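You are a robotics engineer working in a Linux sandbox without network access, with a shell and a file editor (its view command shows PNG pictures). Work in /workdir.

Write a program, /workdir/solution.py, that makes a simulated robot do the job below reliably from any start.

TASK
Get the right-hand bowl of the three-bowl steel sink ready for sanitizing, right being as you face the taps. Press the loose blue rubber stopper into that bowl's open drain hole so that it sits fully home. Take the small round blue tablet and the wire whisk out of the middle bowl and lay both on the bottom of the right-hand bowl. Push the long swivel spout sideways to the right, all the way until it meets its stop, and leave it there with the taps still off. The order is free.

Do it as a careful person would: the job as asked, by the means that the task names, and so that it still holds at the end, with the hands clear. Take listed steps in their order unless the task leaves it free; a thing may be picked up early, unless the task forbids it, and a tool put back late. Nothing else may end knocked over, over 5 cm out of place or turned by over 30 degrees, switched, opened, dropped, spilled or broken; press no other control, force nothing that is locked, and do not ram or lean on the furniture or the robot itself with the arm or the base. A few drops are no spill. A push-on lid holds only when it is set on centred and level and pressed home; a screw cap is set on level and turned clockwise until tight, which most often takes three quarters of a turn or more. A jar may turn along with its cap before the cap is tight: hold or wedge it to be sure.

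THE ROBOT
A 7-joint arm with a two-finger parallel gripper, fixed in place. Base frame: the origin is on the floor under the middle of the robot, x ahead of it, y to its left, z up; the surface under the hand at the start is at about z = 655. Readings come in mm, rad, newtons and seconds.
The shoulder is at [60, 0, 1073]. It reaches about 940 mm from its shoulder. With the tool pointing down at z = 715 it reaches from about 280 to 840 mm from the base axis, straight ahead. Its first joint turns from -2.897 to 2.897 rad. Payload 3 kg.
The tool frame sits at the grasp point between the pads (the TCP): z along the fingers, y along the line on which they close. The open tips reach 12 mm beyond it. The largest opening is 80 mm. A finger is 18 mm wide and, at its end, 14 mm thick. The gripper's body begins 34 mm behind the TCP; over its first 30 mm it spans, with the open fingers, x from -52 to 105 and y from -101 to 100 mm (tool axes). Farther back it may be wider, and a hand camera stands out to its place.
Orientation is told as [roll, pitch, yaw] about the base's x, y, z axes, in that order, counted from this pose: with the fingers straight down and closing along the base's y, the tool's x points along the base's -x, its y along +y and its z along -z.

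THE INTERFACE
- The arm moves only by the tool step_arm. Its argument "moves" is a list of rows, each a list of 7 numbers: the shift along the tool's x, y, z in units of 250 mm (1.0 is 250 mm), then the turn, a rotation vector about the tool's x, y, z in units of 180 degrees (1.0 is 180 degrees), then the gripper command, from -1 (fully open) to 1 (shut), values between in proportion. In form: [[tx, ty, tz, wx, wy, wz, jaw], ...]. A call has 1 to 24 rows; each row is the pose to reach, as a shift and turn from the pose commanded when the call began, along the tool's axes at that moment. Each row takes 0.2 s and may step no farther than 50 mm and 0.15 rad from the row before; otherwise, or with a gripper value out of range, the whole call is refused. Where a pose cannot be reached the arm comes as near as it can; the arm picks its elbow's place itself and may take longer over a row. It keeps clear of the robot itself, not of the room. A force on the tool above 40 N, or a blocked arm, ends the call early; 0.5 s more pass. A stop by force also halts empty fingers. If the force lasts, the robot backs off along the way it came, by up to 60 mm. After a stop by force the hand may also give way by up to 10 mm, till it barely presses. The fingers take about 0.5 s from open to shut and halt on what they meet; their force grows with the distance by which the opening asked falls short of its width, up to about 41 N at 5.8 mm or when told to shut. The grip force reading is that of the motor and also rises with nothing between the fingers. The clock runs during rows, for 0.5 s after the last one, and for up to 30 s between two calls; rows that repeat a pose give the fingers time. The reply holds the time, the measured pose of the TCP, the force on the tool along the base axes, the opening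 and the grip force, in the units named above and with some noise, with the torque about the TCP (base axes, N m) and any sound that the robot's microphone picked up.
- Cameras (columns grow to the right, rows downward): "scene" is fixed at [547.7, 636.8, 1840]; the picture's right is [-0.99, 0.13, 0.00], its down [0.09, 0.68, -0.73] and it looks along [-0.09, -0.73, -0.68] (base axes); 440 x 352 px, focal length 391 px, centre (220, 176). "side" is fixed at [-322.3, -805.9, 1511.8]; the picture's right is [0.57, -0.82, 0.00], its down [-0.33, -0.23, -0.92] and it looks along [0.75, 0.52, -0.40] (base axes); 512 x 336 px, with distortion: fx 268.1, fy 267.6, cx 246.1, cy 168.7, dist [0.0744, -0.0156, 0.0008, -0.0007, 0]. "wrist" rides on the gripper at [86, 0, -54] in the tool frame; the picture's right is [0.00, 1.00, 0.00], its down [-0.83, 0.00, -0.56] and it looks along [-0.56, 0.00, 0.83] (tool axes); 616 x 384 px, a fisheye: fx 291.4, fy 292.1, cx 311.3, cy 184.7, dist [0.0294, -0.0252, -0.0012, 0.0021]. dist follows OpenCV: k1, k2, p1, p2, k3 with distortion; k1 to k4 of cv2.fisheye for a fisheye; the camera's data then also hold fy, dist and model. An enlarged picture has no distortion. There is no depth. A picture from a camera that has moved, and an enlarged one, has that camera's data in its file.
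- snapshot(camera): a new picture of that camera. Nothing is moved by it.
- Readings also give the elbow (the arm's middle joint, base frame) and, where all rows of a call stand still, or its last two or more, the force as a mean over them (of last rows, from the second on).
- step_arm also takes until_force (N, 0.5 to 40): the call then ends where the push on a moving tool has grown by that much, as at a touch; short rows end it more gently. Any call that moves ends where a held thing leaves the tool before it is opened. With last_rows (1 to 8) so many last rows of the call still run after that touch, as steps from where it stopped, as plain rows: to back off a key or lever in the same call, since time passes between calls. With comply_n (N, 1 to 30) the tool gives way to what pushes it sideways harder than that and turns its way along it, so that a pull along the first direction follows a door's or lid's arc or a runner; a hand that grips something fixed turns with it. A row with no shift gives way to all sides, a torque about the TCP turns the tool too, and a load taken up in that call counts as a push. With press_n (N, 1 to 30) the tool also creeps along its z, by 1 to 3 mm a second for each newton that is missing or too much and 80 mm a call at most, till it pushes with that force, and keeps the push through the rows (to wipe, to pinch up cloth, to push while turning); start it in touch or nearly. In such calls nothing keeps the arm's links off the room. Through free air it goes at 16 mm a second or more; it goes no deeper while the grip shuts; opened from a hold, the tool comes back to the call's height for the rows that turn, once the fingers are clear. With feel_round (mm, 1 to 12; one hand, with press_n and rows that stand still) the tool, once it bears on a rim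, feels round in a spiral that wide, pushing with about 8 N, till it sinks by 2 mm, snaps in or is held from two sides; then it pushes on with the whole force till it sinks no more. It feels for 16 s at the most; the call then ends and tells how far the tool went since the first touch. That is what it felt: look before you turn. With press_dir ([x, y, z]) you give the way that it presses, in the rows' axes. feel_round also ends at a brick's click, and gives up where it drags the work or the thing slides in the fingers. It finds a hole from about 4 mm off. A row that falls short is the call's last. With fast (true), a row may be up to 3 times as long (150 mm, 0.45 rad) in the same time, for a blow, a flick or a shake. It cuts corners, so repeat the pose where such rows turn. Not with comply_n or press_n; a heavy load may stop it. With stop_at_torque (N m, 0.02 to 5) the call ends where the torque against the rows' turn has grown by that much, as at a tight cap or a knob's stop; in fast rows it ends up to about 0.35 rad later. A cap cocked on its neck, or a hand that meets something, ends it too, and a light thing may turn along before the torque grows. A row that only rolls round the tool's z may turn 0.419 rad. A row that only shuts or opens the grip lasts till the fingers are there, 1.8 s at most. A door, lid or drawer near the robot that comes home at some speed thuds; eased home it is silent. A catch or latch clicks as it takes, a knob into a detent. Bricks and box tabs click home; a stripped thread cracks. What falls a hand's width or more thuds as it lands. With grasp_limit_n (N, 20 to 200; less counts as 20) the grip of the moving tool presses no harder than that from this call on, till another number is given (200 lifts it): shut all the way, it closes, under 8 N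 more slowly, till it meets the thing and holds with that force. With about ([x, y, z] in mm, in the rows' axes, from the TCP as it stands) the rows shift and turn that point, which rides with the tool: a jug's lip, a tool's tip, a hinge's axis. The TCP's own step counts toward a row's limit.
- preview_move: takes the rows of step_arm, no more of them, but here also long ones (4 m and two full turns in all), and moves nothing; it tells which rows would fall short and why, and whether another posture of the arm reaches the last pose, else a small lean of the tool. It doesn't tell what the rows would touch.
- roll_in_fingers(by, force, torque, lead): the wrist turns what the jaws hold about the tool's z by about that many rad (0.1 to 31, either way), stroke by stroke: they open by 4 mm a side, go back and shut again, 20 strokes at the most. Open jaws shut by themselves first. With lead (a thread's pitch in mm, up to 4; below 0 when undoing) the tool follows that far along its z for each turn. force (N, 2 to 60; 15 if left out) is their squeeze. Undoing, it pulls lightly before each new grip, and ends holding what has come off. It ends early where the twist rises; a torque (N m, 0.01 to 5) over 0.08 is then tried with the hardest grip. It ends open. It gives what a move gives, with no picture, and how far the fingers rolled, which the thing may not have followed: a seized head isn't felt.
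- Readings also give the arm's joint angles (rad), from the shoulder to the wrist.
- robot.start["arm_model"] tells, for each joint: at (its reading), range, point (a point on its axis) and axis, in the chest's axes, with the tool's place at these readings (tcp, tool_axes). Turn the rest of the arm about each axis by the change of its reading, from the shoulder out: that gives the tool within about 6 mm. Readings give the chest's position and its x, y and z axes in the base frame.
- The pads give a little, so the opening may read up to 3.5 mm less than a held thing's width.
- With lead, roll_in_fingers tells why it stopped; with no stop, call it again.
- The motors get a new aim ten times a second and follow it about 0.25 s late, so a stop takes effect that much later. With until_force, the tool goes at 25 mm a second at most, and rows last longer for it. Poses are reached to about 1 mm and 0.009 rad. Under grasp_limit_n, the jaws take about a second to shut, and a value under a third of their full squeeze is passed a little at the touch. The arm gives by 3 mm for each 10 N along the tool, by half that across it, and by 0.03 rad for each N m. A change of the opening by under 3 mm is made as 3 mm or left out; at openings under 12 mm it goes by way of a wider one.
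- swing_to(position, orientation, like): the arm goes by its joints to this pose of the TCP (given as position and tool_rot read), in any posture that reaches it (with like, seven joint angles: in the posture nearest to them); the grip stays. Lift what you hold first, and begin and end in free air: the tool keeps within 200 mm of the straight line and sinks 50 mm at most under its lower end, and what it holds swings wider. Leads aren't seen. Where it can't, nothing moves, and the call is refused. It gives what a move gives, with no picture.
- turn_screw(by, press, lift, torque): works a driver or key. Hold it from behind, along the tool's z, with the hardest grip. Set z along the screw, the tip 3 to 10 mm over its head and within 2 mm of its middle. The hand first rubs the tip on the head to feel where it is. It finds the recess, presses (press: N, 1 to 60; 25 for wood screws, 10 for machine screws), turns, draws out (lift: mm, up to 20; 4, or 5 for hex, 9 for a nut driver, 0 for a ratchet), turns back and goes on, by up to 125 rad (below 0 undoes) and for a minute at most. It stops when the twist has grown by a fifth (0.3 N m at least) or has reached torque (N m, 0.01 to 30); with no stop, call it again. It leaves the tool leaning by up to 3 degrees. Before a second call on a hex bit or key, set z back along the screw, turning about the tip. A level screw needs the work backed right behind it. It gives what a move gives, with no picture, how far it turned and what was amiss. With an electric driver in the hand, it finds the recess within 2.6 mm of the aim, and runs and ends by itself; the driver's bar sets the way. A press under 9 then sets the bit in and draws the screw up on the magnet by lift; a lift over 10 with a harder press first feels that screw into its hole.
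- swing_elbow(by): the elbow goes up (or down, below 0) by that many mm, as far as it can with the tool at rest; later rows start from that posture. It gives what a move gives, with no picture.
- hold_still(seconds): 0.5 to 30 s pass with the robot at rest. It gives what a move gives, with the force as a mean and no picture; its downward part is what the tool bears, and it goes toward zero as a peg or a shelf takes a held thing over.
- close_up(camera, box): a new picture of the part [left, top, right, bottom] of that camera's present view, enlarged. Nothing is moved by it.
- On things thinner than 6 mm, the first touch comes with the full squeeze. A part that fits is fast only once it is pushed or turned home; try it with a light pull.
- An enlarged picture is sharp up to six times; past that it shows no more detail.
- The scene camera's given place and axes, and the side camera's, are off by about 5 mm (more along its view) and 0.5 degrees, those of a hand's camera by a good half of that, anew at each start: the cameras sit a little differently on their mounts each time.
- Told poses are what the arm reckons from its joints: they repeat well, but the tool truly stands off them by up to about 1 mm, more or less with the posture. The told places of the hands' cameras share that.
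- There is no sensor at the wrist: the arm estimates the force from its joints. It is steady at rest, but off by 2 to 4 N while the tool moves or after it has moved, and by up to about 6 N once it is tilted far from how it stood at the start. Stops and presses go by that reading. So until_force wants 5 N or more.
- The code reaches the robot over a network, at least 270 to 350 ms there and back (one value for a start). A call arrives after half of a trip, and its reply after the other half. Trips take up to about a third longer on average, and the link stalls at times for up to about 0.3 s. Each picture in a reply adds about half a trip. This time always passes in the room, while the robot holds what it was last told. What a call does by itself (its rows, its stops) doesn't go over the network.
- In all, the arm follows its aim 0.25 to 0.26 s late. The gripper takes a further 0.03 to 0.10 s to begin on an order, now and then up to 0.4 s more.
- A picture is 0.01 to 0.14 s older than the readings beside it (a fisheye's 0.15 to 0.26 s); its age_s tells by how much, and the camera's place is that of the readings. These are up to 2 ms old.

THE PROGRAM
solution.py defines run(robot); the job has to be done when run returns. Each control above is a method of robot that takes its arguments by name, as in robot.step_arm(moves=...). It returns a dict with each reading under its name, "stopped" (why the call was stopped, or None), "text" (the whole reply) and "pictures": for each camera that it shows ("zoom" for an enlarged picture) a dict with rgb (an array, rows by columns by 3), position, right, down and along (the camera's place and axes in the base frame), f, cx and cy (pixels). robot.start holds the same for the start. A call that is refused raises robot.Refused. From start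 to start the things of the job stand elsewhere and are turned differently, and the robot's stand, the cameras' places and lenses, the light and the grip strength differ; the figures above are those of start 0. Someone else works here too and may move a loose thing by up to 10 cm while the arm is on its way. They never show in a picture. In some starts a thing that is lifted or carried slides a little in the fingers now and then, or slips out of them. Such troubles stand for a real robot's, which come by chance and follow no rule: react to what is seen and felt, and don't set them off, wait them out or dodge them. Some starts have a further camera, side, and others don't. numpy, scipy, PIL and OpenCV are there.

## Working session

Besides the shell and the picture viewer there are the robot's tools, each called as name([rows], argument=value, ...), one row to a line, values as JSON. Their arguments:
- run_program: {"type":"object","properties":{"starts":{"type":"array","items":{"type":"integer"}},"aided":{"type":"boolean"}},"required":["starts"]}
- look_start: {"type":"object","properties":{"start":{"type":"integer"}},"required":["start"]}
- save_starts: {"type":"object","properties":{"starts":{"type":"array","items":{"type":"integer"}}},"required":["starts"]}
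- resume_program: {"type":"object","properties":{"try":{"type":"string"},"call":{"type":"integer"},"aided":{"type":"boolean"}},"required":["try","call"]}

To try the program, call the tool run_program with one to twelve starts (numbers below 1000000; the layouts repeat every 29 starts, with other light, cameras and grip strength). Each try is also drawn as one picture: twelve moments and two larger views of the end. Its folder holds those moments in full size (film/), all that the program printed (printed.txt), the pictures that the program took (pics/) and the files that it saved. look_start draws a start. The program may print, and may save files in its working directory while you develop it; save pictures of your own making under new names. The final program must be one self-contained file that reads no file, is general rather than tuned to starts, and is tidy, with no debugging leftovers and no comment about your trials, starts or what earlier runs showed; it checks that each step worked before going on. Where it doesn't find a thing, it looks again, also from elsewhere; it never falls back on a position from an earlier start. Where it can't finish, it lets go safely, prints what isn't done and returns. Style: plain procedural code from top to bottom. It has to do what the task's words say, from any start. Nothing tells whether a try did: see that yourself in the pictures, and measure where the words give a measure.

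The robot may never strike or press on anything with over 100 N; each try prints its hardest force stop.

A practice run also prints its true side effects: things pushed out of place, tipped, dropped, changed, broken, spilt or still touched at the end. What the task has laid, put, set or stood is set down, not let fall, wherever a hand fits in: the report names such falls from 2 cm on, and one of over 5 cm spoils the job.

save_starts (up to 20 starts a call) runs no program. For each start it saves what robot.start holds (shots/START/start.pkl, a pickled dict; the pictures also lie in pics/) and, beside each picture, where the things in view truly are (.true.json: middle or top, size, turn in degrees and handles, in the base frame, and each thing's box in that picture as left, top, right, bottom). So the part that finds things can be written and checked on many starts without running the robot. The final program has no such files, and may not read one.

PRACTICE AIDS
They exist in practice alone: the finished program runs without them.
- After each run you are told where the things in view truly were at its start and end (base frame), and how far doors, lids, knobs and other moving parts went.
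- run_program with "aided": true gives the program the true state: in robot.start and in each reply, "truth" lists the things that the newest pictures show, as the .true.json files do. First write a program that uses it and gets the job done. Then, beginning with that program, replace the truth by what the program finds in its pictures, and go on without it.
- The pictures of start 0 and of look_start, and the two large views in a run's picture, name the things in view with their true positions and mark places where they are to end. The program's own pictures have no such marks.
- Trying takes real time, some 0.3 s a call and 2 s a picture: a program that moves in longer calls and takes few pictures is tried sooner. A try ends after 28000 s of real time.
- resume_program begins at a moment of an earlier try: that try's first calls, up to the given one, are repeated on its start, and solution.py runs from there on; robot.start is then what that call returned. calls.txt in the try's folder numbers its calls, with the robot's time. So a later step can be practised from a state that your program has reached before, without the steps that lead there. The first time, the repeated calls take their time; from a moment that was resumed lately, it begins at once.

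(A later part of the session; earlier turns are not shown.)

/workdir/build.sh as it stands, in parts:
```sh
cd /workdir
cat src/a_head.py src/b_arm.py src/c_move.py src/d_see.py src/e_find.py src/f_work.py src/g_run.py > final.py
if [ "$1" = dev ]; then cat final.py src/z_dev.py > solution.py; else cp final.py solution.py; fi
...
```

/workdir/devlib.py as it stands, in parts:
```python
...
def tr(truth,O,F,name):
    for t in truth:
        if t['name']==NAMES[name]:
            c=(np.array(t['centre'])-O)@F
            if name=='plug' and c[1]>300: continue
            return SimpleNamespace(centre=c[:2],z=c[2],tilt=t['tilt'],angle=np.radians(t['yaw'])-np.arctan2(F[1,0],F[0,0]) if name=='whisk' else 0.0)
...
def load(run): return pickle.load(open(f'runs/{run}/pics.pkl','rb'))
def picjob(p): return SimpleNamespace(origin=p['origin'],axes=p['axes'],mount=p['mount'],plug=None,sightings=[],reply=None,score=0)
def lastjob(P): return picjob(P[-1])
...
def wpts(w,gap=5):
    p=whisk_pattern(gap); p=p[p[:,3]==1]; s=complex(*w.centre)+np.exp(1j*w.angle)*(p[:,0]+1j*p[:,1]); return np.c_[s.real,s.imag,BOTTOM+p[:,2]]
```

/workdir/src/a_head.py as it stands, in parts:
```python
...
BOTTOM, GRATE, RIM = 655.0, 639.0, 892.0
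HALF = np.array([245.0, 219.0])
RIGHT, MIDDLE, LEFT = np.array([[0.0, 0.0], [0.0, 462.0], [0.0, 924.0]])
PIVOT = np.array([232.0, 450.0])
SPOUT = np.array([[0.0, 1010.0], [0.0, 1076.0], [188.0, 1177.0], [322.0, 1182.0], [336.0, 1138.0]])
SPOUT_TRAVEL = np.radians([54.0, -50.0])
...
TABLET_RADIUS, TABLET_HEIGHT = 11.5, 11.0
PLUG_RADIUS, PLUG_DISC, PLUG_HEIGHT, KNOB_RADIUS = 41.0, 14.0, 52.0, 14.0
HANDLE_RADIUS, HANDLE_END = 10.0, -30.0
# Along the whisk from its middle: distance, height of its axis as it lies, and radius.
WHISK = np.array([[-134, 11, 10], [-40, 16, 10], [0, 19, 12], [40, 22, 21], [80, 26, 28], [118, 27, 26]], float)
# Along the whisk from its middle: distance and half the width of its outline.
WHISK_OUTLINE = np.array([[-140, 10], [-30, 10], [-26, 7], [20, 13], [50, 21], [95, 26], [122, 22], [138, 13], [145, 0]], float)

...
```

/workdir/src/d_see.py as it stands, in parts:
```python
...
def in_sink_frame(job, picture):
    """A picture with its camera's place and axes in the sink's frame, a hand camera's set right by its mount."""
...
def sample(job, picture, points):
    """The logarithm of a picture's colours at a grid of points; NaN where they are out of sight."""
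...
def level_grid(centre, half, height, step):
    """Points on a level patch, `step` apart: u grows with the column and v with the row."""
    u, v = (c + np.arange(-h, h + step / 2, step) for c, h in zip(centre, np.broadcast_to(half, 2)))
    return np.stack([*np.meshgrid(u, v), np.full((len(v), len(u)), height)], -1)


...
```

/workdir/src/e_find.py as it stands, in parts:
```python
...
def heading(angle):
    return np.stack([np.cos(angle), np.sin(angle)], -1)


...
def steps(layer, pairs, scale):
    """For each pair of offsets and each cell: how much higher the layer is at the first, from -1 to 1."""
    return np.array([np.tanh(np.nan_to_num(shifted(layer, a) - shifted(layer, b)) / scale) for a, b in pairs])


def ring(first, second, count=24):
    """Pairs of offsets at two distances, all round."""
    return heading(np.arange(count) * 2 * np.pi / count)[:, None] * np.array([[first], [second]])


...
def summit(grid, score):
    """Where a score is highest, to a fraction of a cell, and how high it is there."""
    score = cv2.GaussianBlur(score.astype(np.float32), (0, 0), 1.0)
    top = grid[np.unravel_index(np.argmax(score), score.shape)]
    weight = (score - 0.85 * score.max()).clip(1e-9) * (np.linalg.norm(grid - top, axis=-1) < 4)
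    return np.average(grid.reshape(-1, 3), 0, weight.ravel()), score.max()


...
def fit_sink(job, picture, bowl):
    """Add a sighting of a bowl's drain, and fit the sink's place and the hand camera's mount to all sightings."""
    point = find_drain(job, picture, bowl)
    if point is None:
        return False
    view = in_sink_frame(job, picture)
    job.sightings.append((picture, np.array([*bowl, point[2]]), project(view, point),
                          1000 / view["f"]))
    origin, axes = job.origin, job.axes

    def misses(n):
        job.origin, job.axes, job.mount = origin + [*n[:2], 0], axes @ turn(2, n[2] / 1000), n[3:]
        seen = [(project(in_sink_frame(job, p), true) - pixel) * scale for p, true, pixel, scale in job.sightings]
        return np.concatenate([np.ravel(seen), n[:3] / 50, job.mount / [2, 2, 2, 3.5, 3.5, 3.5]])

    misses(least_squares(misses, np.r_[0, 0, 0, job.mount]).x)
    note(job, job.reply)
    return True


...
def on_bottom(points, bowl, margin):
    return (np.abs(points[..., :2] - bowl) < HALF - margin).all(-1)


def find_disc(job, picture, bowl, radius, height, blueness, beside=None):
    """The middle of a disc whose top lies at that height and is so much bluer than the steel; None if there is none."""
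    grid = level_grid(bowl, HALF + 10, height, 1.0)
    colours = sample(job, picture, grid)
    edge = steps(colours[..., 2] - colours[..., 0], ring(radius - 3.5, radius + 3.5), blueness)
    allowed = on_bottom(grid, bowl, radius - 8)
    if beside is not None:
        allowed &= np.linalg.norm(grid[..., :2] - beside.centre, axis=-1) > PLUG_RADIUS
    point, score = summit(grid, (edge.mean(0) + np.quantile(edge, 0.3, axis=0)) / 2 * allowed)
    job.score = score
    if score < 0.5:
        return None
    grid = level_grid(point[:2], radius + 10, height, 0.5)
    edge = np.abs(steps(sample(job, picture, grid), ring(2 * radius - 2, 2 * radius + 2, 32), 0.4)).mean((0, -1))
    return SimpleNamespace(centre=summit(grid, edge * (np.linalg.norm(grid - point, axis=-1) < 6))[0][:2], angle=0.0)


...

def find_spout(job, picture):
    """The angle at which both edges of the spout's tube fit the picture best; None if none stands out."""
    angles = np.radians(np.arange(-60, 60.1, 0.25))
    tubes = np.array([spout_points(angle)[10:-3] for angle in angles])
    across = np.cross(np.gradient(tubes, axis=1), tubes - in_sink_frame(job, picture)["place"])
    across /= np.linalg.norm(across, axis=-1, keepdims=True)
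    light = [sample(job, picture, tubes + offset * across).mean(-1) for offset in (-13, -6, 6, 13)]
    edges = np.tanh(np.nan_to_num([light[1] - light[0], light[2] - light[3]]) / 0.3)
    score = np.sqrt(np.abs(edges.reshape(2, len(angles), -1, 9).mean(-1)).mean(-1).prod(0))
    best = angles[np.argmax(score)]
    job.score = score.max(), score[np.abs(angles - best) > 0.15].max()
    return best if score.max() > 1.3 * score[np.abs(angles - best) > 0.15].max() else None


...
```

View /workdir/v/a.png

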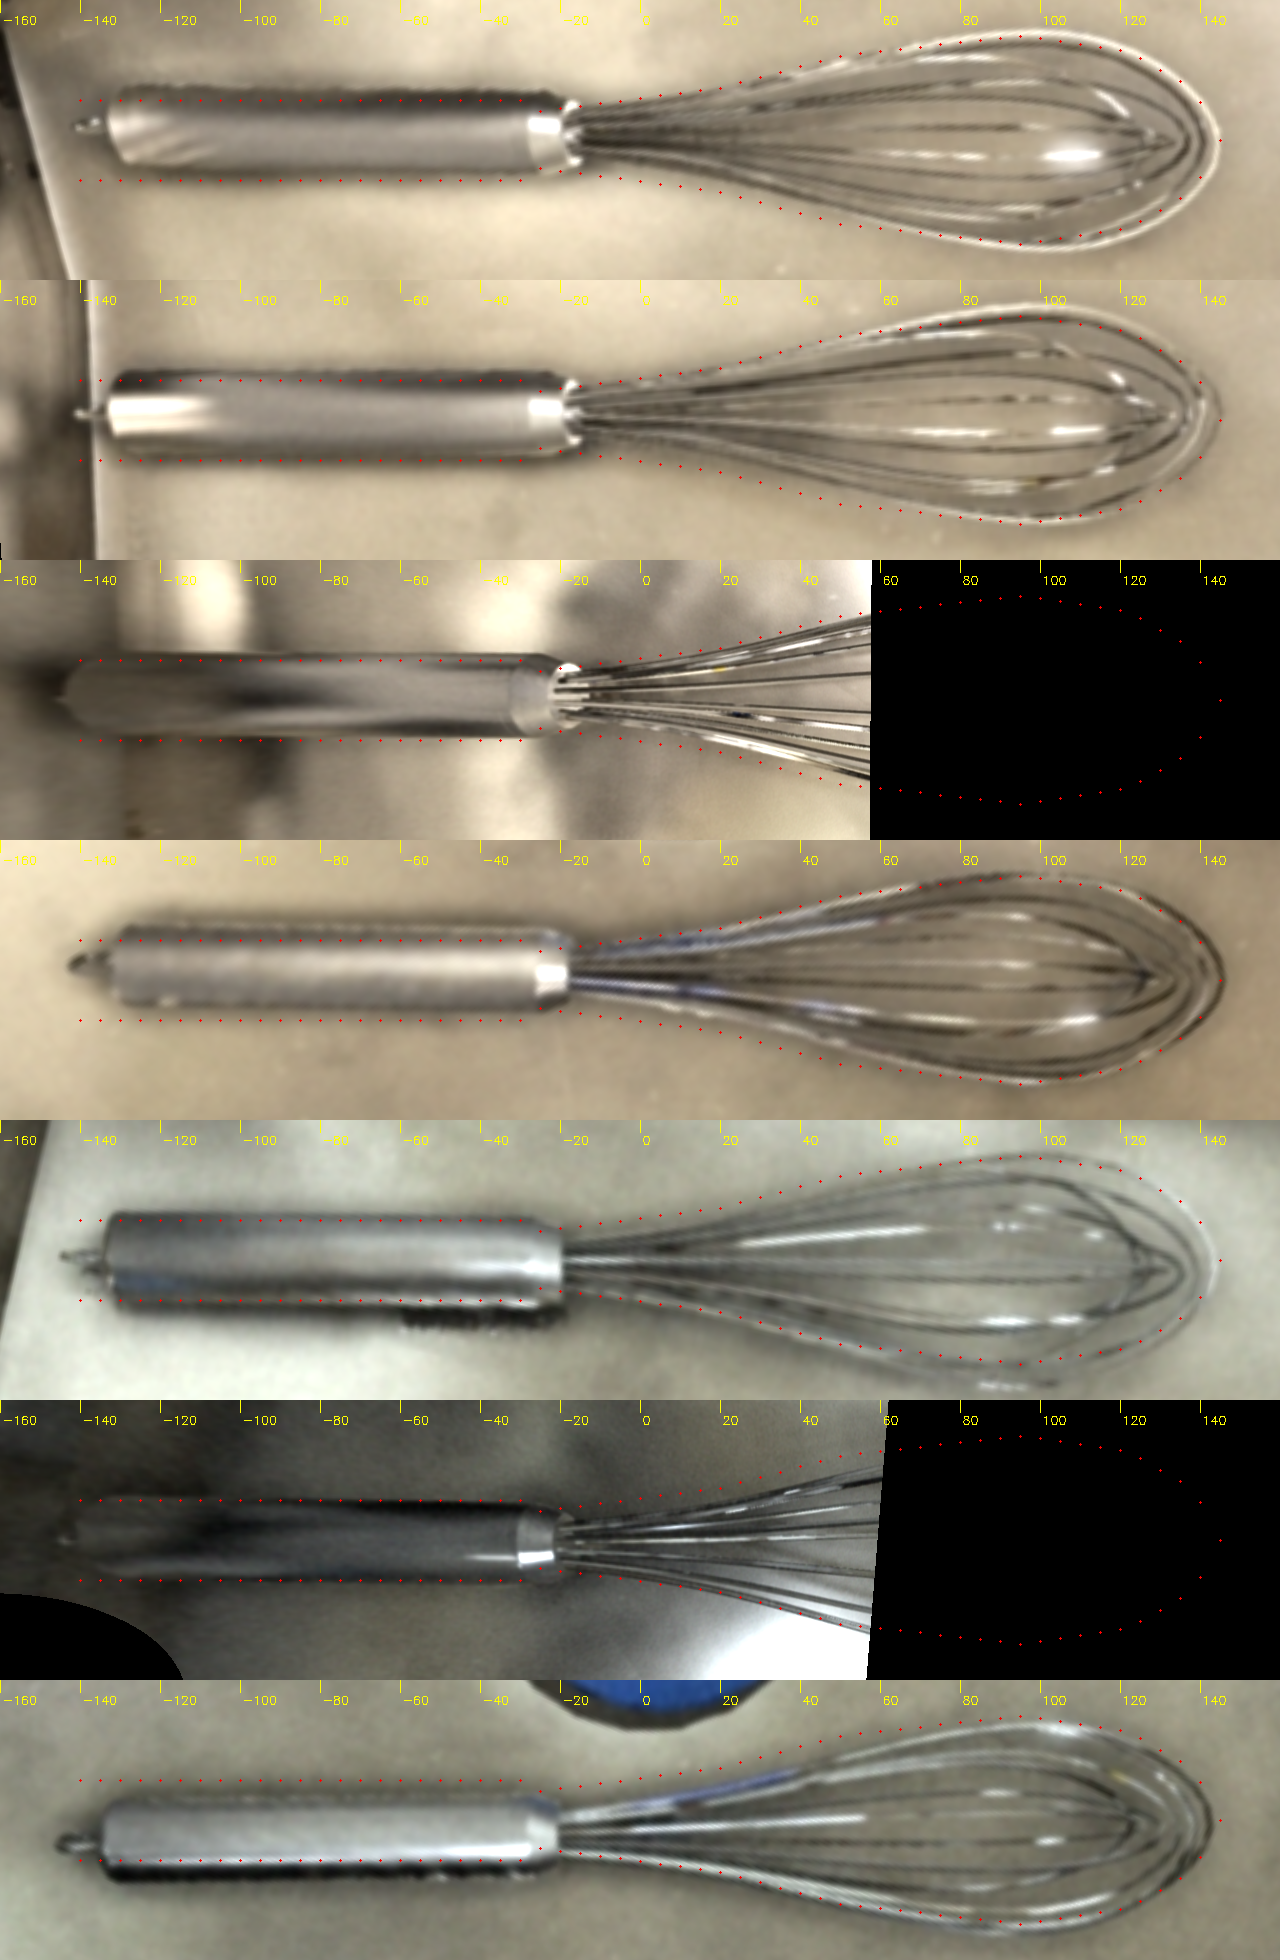

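View /workdir/v/b.png

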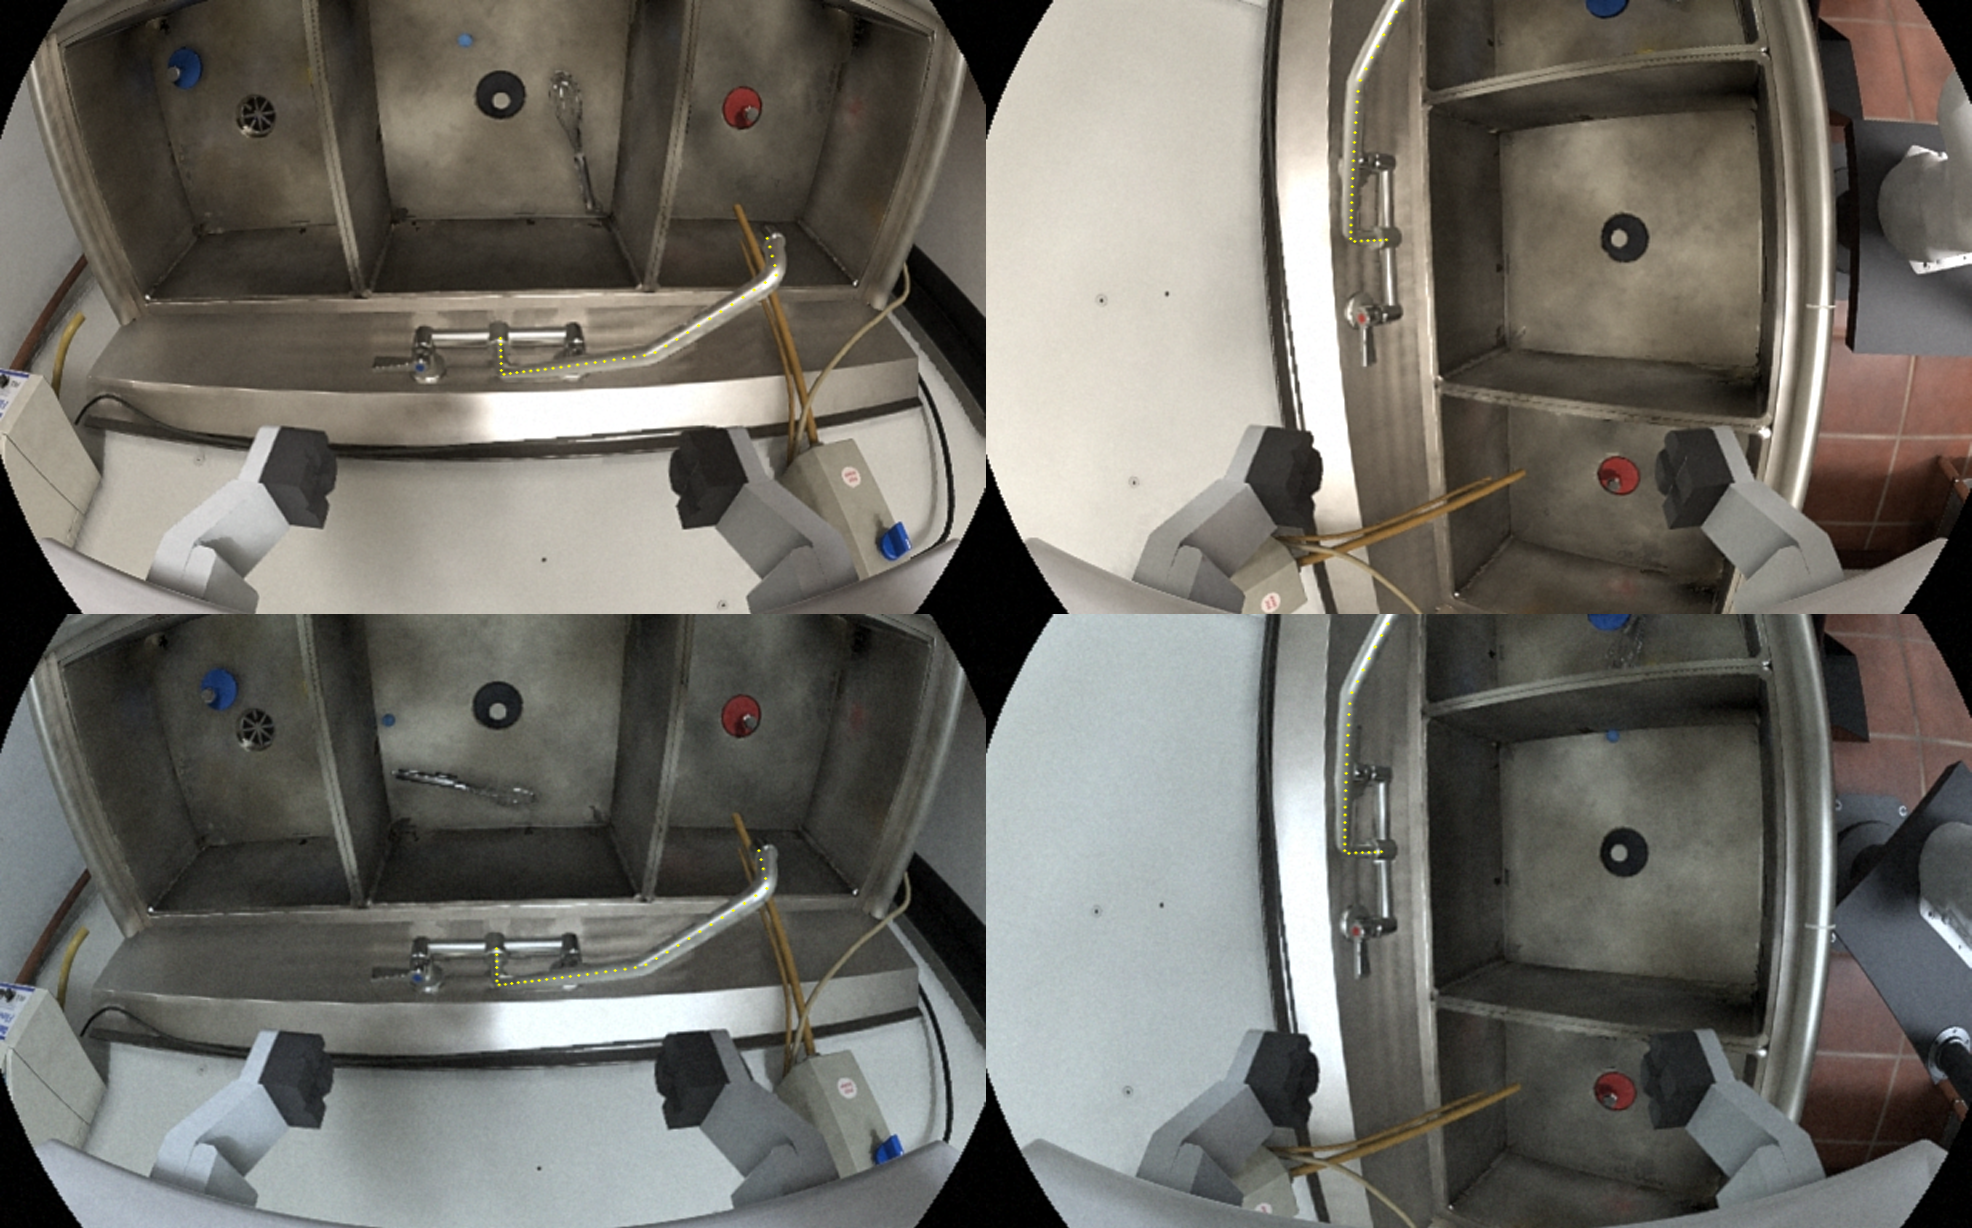

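```bash
cd /workdir && python3 - <<'E'
s=open('src/a_head.py').read()
s=s.replace('HANDLE_RADIUS, HANDLE_END = 10.0, -30.0','HANDLE_END = -19.0')
s=s.replace('[[-140, 10], [-30, 10], [-26, 7], [20, 13], [50, 21], [95, 26], [122, 22], [138, 13], [145, 0]], float)','''[[-133, 10.5], [-22, 10.5], [-17, 5], [0, 7], [20, 11], [60, 21], [80, 24.5], [98, 26],
                          [120, 23], [135, 14], [144, 0]])''')
s=s.replace('[188.0, 1177.0], [322.0, 1182.0], [336.0, 1138.0]','[188.0, 1181.0], [322.0, 1186.0], [336.0, 1140.0]')
s=s.replace('[[-134, 11, 10], [-40, 16, 10], [0, 19, 12],','[[-134, 11, 10], [-40, 16, 10], [0, 19, 10],')
open('src/a_head.py','w').write(s)

s=open('src/e_find.py').read()
s=s.replace('''                          1000 / view["f"]))''','''                          distance / view["f"] / np.hypot(0.7, distance / 400)))''')
s=s.replace('''    job.sightings.append(''','''    distance = np.linalg.norm(point - view["place"])
    job.sightings.append(''')
s=s.replace('job.mount / [2, 2, 2, 3.5, 3.5, 3.5]','job.mount / [3, 3, 3, 5, 5, 5]')
i=s.index('def find_disc'); j=s.index('def find_spout')
s=s[:i]+'''def find_disc(job, picture, bowl, circles, blueness, beside=None):
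    """The middle of a round thing that is so much bluer than the steel; None if there is none.

    `circles` are the radius and height of its blue top, and of one more edge above or below that.
    """
    (radius, height), (other_radius, other_height) = circles
    grid = level_grid(bowl, HALF + 10, height, 1.0)
    colours = sample(job, picture, grid)
    edge = steps(colours[..., 2] - colours[..., 0], ring(radius - 3.5, radius + 3.5), blueness)
    allowed = on_bottom(grid, bowl, radius - 8)
    if beside is not None:
        allowed &= np.linalg.norm(grid[..., :2] - beside.centre, axis=-1) > PLUG_RADIUS
    point, score = summit(grid, (edge.mean(0) + np.quantile(edge, 0.3, axis=0)) / 2 * allowed)
    job.score = score
    if score < 0.5:
        return None
    eye = in_sink_frame(job, picture)["place"]
    away = (point - eye)[:2] / (eye[2] - height)
    scale = (eye[2] - height) / (eye[2] - other_height)
    other = ring(scale * other_radius - 0.8, scale * other_radius + 0.8, 24)
    if other_height < height:
        other = other[other[:, 0] @ away < -2]
    pairs = np.concatenate([ring(radius - 0.8, radius + 0.8, 32), other + (scale - 1) * (point - eye)[:2]])
    doubt = 5 + 12 * np.linalg.norm(away)
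    grid = level_grid(point[:2], np.abs(pairs).max() + doubt + 2, height, 0.5)
    edge = np.abs(steps(sample(job, picture, grid), pairs / 0.5, 0.25)).mean((0, -1))
    point = summit(grid, edge * (np.linalg.norm(grid - point, axis=-1) < doubt))[0]
    return SimpleNamespace(centre=point[:2], angle=0.0)


def find_plug(job, picture):
    """The blue stopper, with the height of its foot: down in the drain, or on the bowl's bottom."""
    for foot in (GRATE, BOTTOM):
        plug = find_disc(job, picture, RIGHT, [(PLUG_RADIUS, foot + PLUG_DISC), (KNOB_RADIUS, foot + PLUG_HEIGHT)], 0.7)
        if plug is not None and (foot == BOTTOM or np.linalg.norm(plug.centre - RIGHT) < 8):
            plug.foot = foot
            return plug


def whisk_pattern(gap):
    """Rows of along, across, height, offset and weight: where the whisk shows fine detail, and where none."""
    along = np.arange(-129.0, 140, 7)
    width, height = np.interp(along, *WHISK_OUTLINE.T), np.interp(along, *WHISK.T[:2])
    wires, ones = along > HANDLE_END, np.ones(len(along))
    rows = [[[end, 0, z, offset, -1] for offset in (-8, 0, 8) for end, z in ((-143 - gap, 12), (142 + gap, 27))]]
    for side in (-1, 1):
        rows.append(np.c_[along, side * (width - wires), height, 0 * ones, ones])
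        rows.append(np.c_[along, side * width, height, side * gap * ones, -ones])
        rows.append(np.c_[along, side * width / 3, height, 0 * ones, ones / 2][wires])
    return np.concatenate(rows)


def find_whisk(job, picture, bowl, expected=None):
    """The whisk's middle and the way from its handle to its wires, by its fine detail on the smooth steel."""
    grid = level_grid(bowl, HALF, BOTTOM, 1.0)
    light = sample(job, picture, grid).mean(-1)
    detail = cv2.GaussianBlur(light, (0, 0), 0.6) - cv2.GaussianBlur(light, (0, 0), 1.8)
    detail = cv2.GaussianBlur(detail ** 2, (0, 0), 1.0)
    known = np.isfinite(detail) & on_bottom(grid, bowl, 7) & (np.linalg.norm(grid[..., :2] - bowl, axis=-1) > 50)
    if known.sum() < 2000:
        return None
    noise = max(0.012 ** 2, 8 * np.median(detail[known]))
    detail = np.where(known, detail / (detail + noise) - 0.3, 0).astype(np.float32)
    eye = in_sink_frame(job, picture)["place"]

    def fit(poses, layer, pattern):
        along, across, height, offset, weight = pattern.T
        middle, way = (poses[:, :2] - eye[:2]) @ [[1], [1j]], np.exp(1j * poses[:, 2:])
        slant = np.hypot(1, (middle / way).imag / (eye[2] - BOTTOM - height))
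        spots = (middle + way * (along + 1j * (across * slant + offset))) / (1 - height / (eye[2] - BOTTOM))
        spots = (spots + (eye - grid[0, 0])[:2] @ [1, 1j]).astype(np.complex64)
        return cv2.remap(layer, spots.real.copy(), spots.imag.copy(), cv2.INTER_LINEAR) @ weight / np.abs(weight).sum()

    poses = np.array([[*p[:2], a] for p in grid[::9, ::9].reshape(-1, 3) for a in np.arange(60) * np.pi / 30])
    poses = poses[on_bottom(poses[:, :2] + 130 * heading(poses[:, 2]), bowl, 0)
                  & on_bottom(poses[:, :2] - 130 * heading(poses[:, 2]), bowl, 0)]
    around = np.stack(np.meshgrid(*[np.arange(-2, 3)] * 3), -1).reshape(-1, 3) * [1, 1, 0.012]
    for spacing, keep in ((9, 40), (3, 12), (1, 1), (0.5, 1)):
        layer, pattern = cv2.GaussianBlur(detail, (0, 0), spacing / 2 + 0.5), whisk_pattern(5 + spacing)
        score = np.concatenate([fit(poses[i:i + 9000], layer, pattern) for i in range(0, len(poses), 9000)])
        favour = 1
        if expected is not None:
            off = np.hypot(np.linalg.norm(poses[:, :2] - expected.centre, axis=1),
                           100 * np.linalg.norm(heading(poses[:, 2]) - heading(expected.angle), axis=1))
            favour = 1 + 0.3 * np.exp(-(off / 15) ** 2)
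        best = poses[np.argsort(-score * favour)[:keep]]
        poses = (best[:, None] + around * spacing / 3).reshape(-1, 3)
    shown = pattern[pattern[:, 4] > 0]
    part = fit(best, known.astype(np.float32), shown)[0]
    job.score = (fit(best, layer, pattern)[0] / max(part, 0.01), part, fit(best, layer, shown)[0] / max(part, 0.01))
    if part < 0.25 or fit(best, layer, pattern)[0] < 0.16 * part or fit(best, layer, shown)[0] < 0.3 * part:
        return None
    return SimpleNamespace(centre=best[0, :2], angle=best[0, 2])


def find(job, picture, bowl, name):
    if name == "whisk":
        return find_whisk(job, picture, bowl, job.whisk)
    if name == "tablet":
        circles = [(TABLET_RADIUS, BOTTOM + TABLET_HEIGHT), (TABLET_RADIUS, BOTTOM)]
        return find_disc(job, picture, bowl, circles, 0.3, job.plug)
    return find_plug(job, picture)


'''+s[j:]
open('src/e_find.py','w').write(s)
E
sed -i 's/p=p\[p\[:,3\]==1\]/p=p[p[:,4]==1]/; s/plug=None,sightings/plug=None,whisk=None,tablet=None,sightings/' devlib.py
cat > t_all.py <<'E'
from devlib import *
import sys
np.set_printoptions(suppress=True,legacy='1.25')
only=sys.argv[1].split(',')
for run in sys.argv[2:]:
    P=load(run); job=lastjob(P)
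    for i,p in enumerate(P):
        a=p['args']
        if len(a)!=2: continue
        b=RIGHT if a[0][1]<231 else MIDDLE
        if np.ndim(a[1])==0:
            if a[1] not in (75,50,160): continue
            names=[{75:'plug',50:'tablet',160:'whisk'}[a[1]]]; kind='close'
        else: names=['plug','whisk','tablet'][b is MIDDLE:]; kind='survey'
        for n in names:
            if n not in only and n!='plug': continue
            job.score=0; d=find(job,p['picture'],b,n); t=tr(p['truth'],job.origin,job.axes,n); setattr(job,n,d or getattr(job,n))
            if n not in only: continue
            if t is not None and (t.centre[1]<231)!=(b is RIGHT): t=None
            if d is None or t is None: print(run,i,kind,n,np.round(job.score,2),'absent' if d is None and t is None else 'MISSED' if d is None else 'FALSE'); continue
            e=d.centre-t.centre
            if n=='whisk': e=np.array([e@heading(t.angle),e@heading(t.angle+np.pi/2)])
            print(run,i,kind,n,np.round(job.score,2),e.round(1),round(np.degrees(d.angle-t.angle+np.pi)%360-180,1) if n=='whisk' else getattr(d,'foot',''))
E
python3 t_all.py plug,tablet,whisk 010_start3 010_start21 | sort -k4,4 -k3,3 -s | cut -c1-100
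```

```text
010_start3 5 close plug 0.78 [0.4 4.2] 655.0
010_start3 8 close plug 0.79 [-0.5  3.3] 639.0
010_start21 5 close plug 0.75 [-2.3 -1.5] 655.0
010_start3 4 survey plug 0.89 [0.7 2.6] 655.0
010_start3 6 survey plug 0.88 [0.1 1.6] 639.0
010_start3 7 survey plug 0.91 [-0.1  2.4] 639.0
010_start3 9 survey plug 0.9 [0.  1.9] 639.0
010_start3 22 survey plug 0.87 [-0.1  1.5] 639.0
010_start3 25 survey plug 0.88 [-0.1  1.5] 639.0
010_start3 27 survey plug 0.9 [-0.6  1.7] 639.0
010_start21 4 survey plug 0.87 [-1.9  0.3] 655.0
010_start21 6 survey plug 0.89 [-1.6  0.6] 639.0
010_start21 13 survey plug 0.9 [-1.8 -0.2] 639.0
010_start21 20 survey plug 0.88 [-2.2 -0.9] 639.0
010_start3 24 close tablet 0.93 [-0.1 -1.6] 
010_start21 15 close tablet 0.84 [-2.   2.9] 
010_start21 17 close tablet 0.85 [-2.8  3.5] 
010_start3 4 survey tablet 0.14 absent
010_start3 6 survey tablet 0.1 absent
010_start3 7 survey tablet 0.1 absent
010_start3 9 survey tablet 0.12 absent
010_start3 10 survey tablet 0.99 [-1.2  0.4] 
010_start3 12 survey tablet 0.98 [-1.1  0.8] 
010_start3 14 survey tablet 0.99 [-1.  -0.1] 
010_start3 16 survey tablet 0.99 [-1.4  0.2] 
010_start3 18 survey tablet 0.98 [-1.1  0.5] 
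010_start3 20 survey tablet 0.99 [-1.4  0.4] 
010_start3 22 survey tablet 0.23 absent
010_start3 23 survey tablet 0.98 [-1.   0.7] 
010_start3 25 survey tablet 0.98 [-1.5  2.2] 
010_start3 27 survey tablet 0.99 [-1.9  2.2] 
010_start21 4 survey tablet 0.16 absent
010_start21 6 survey tablet 0.09 absent
010_start21 7 survey tablet 0.98 [-1.6  0.4] 
010_start21 9 survey tablet 0.99 [-2.   0.5] 
010_start21 11 survey tablet 0.98 [-1.9  0.8] 
010_start21 13 survey tablet 0.28 absent
010_start21 14 survey tablet 0.99 [-1.8  0.6] 
010_start21 16 survey tablet 0.93 [-2.6  0.3] 
010_start21 18 survey tablet 0.9 [-2.6  1.3] 
010_start21 20 survey tablet 0.26 absent
010_start21 21 survey tablet 0.9 [-2.8  1.4] 
010_start3 11 close whisk [0.35 0.63 0.55] [-0.3 -2.1] 0.1
010_start3 13 close whisk [0.36 0.63 0.57] [-0.2 -1.8] 0.2
010_start3 15 close whisk [0.36 0.68 0.56] [-1.4 -2.2] -0.1
010_start3 17 close whisk [0.33 0.61 0.56] [-1.1 -2.3] -0.5
010_start3 19 close whisk [0.3  0.68 0.55] [ 0.6 -1.9] -0.5
010_start3 21 close whisk [0.35 0.59 0.64] [ 1.7 -1.2] 0.2
010_start21 8 close whisk [0.37 0.6  0.58] [-0.2  1.6] 1.6
010_start21 10 close whisk [0.36 0.63 0.57] [ 0.2 -0.6] 2.0
010_start21 12 close whisk [0.35 0.59 0.56] [-0.6  4.3] -2.3
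010_start3 4 survey whisk [0.07 1.   0.04] absent
010_start3 6 survey whisk [0.07 0.56 0.02] absent
010_start3 7 survey whisk [0.11 0.44 0.12] absent
010_start3 9 survey whisk [0.11 0.43 0.1 ] absent
010_start3 10 survey whisk [0.25 1.   0.64] [ 3.7 -2.5] 1.1
010_start3 12 survey whisk [0.25 1.   0.63] [ 3.4 -3.8] 1.5
010_start3 14 survey whisk [0.26 1.   0.63] [ 1.8 -2. ] 0.2
010_start3 16 survey whisk [0.25 1.   0.65] [ 2.1 -2.1] 0.6
010_start3 18 survey whisk [0.25 1.   0.64] [ 5.1 -2.9] 0.7
010_start3 20 survey whisk [0.28 1.   0.63] [ 3.  -2.6] 0.3
010_start3 22 survey whisk [0.25 1.   0.63] [ 2.7 -2.1] 0.5
010_start3 23 survey whisk [ 0.05  1.   -0.05] absent
010_start3 25 survey whisk [0.25 1.   0.64] [ 0.6 -2.4] 1.0
010_start3 27 survey whisk [0.25 1.   0.64] [-1.1 -2.2] 1.2
010_start21 4 survey whisk [0.07 1.   0.02] absent
010_start21 6 survey whisk [0.09 0.34 0.01] absent
010_start21 7 survey whisk [0.22 1.   0.53] [0.5 1.8] 0.8
010_start21 9 survey whisk [0.24 1.   0.54] [ 1.5 -0.1] 1.8
010_start21 11 survey whisk [0.26 0.85 0.61] [3.5 4.8] -3.2
010_start21 13 survey whisk [0.31 1.   0.61] [1.3 3.4] -1.0
010_start21 14 survey whisk [ 0.05  0.72 -0.07] absent
010_start21 16 survey whisk [0.14 0.24 0.01] absent
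010_start21 18 survey whisk [ 0.12  0.3  -0.03] absent
010_start21 20 survey whisk [0.3  1.   0.61] [-0.5  3.3] -1.0
010_start21 21 survey whisk [ 0.1   0.31 -0.03] absent
```

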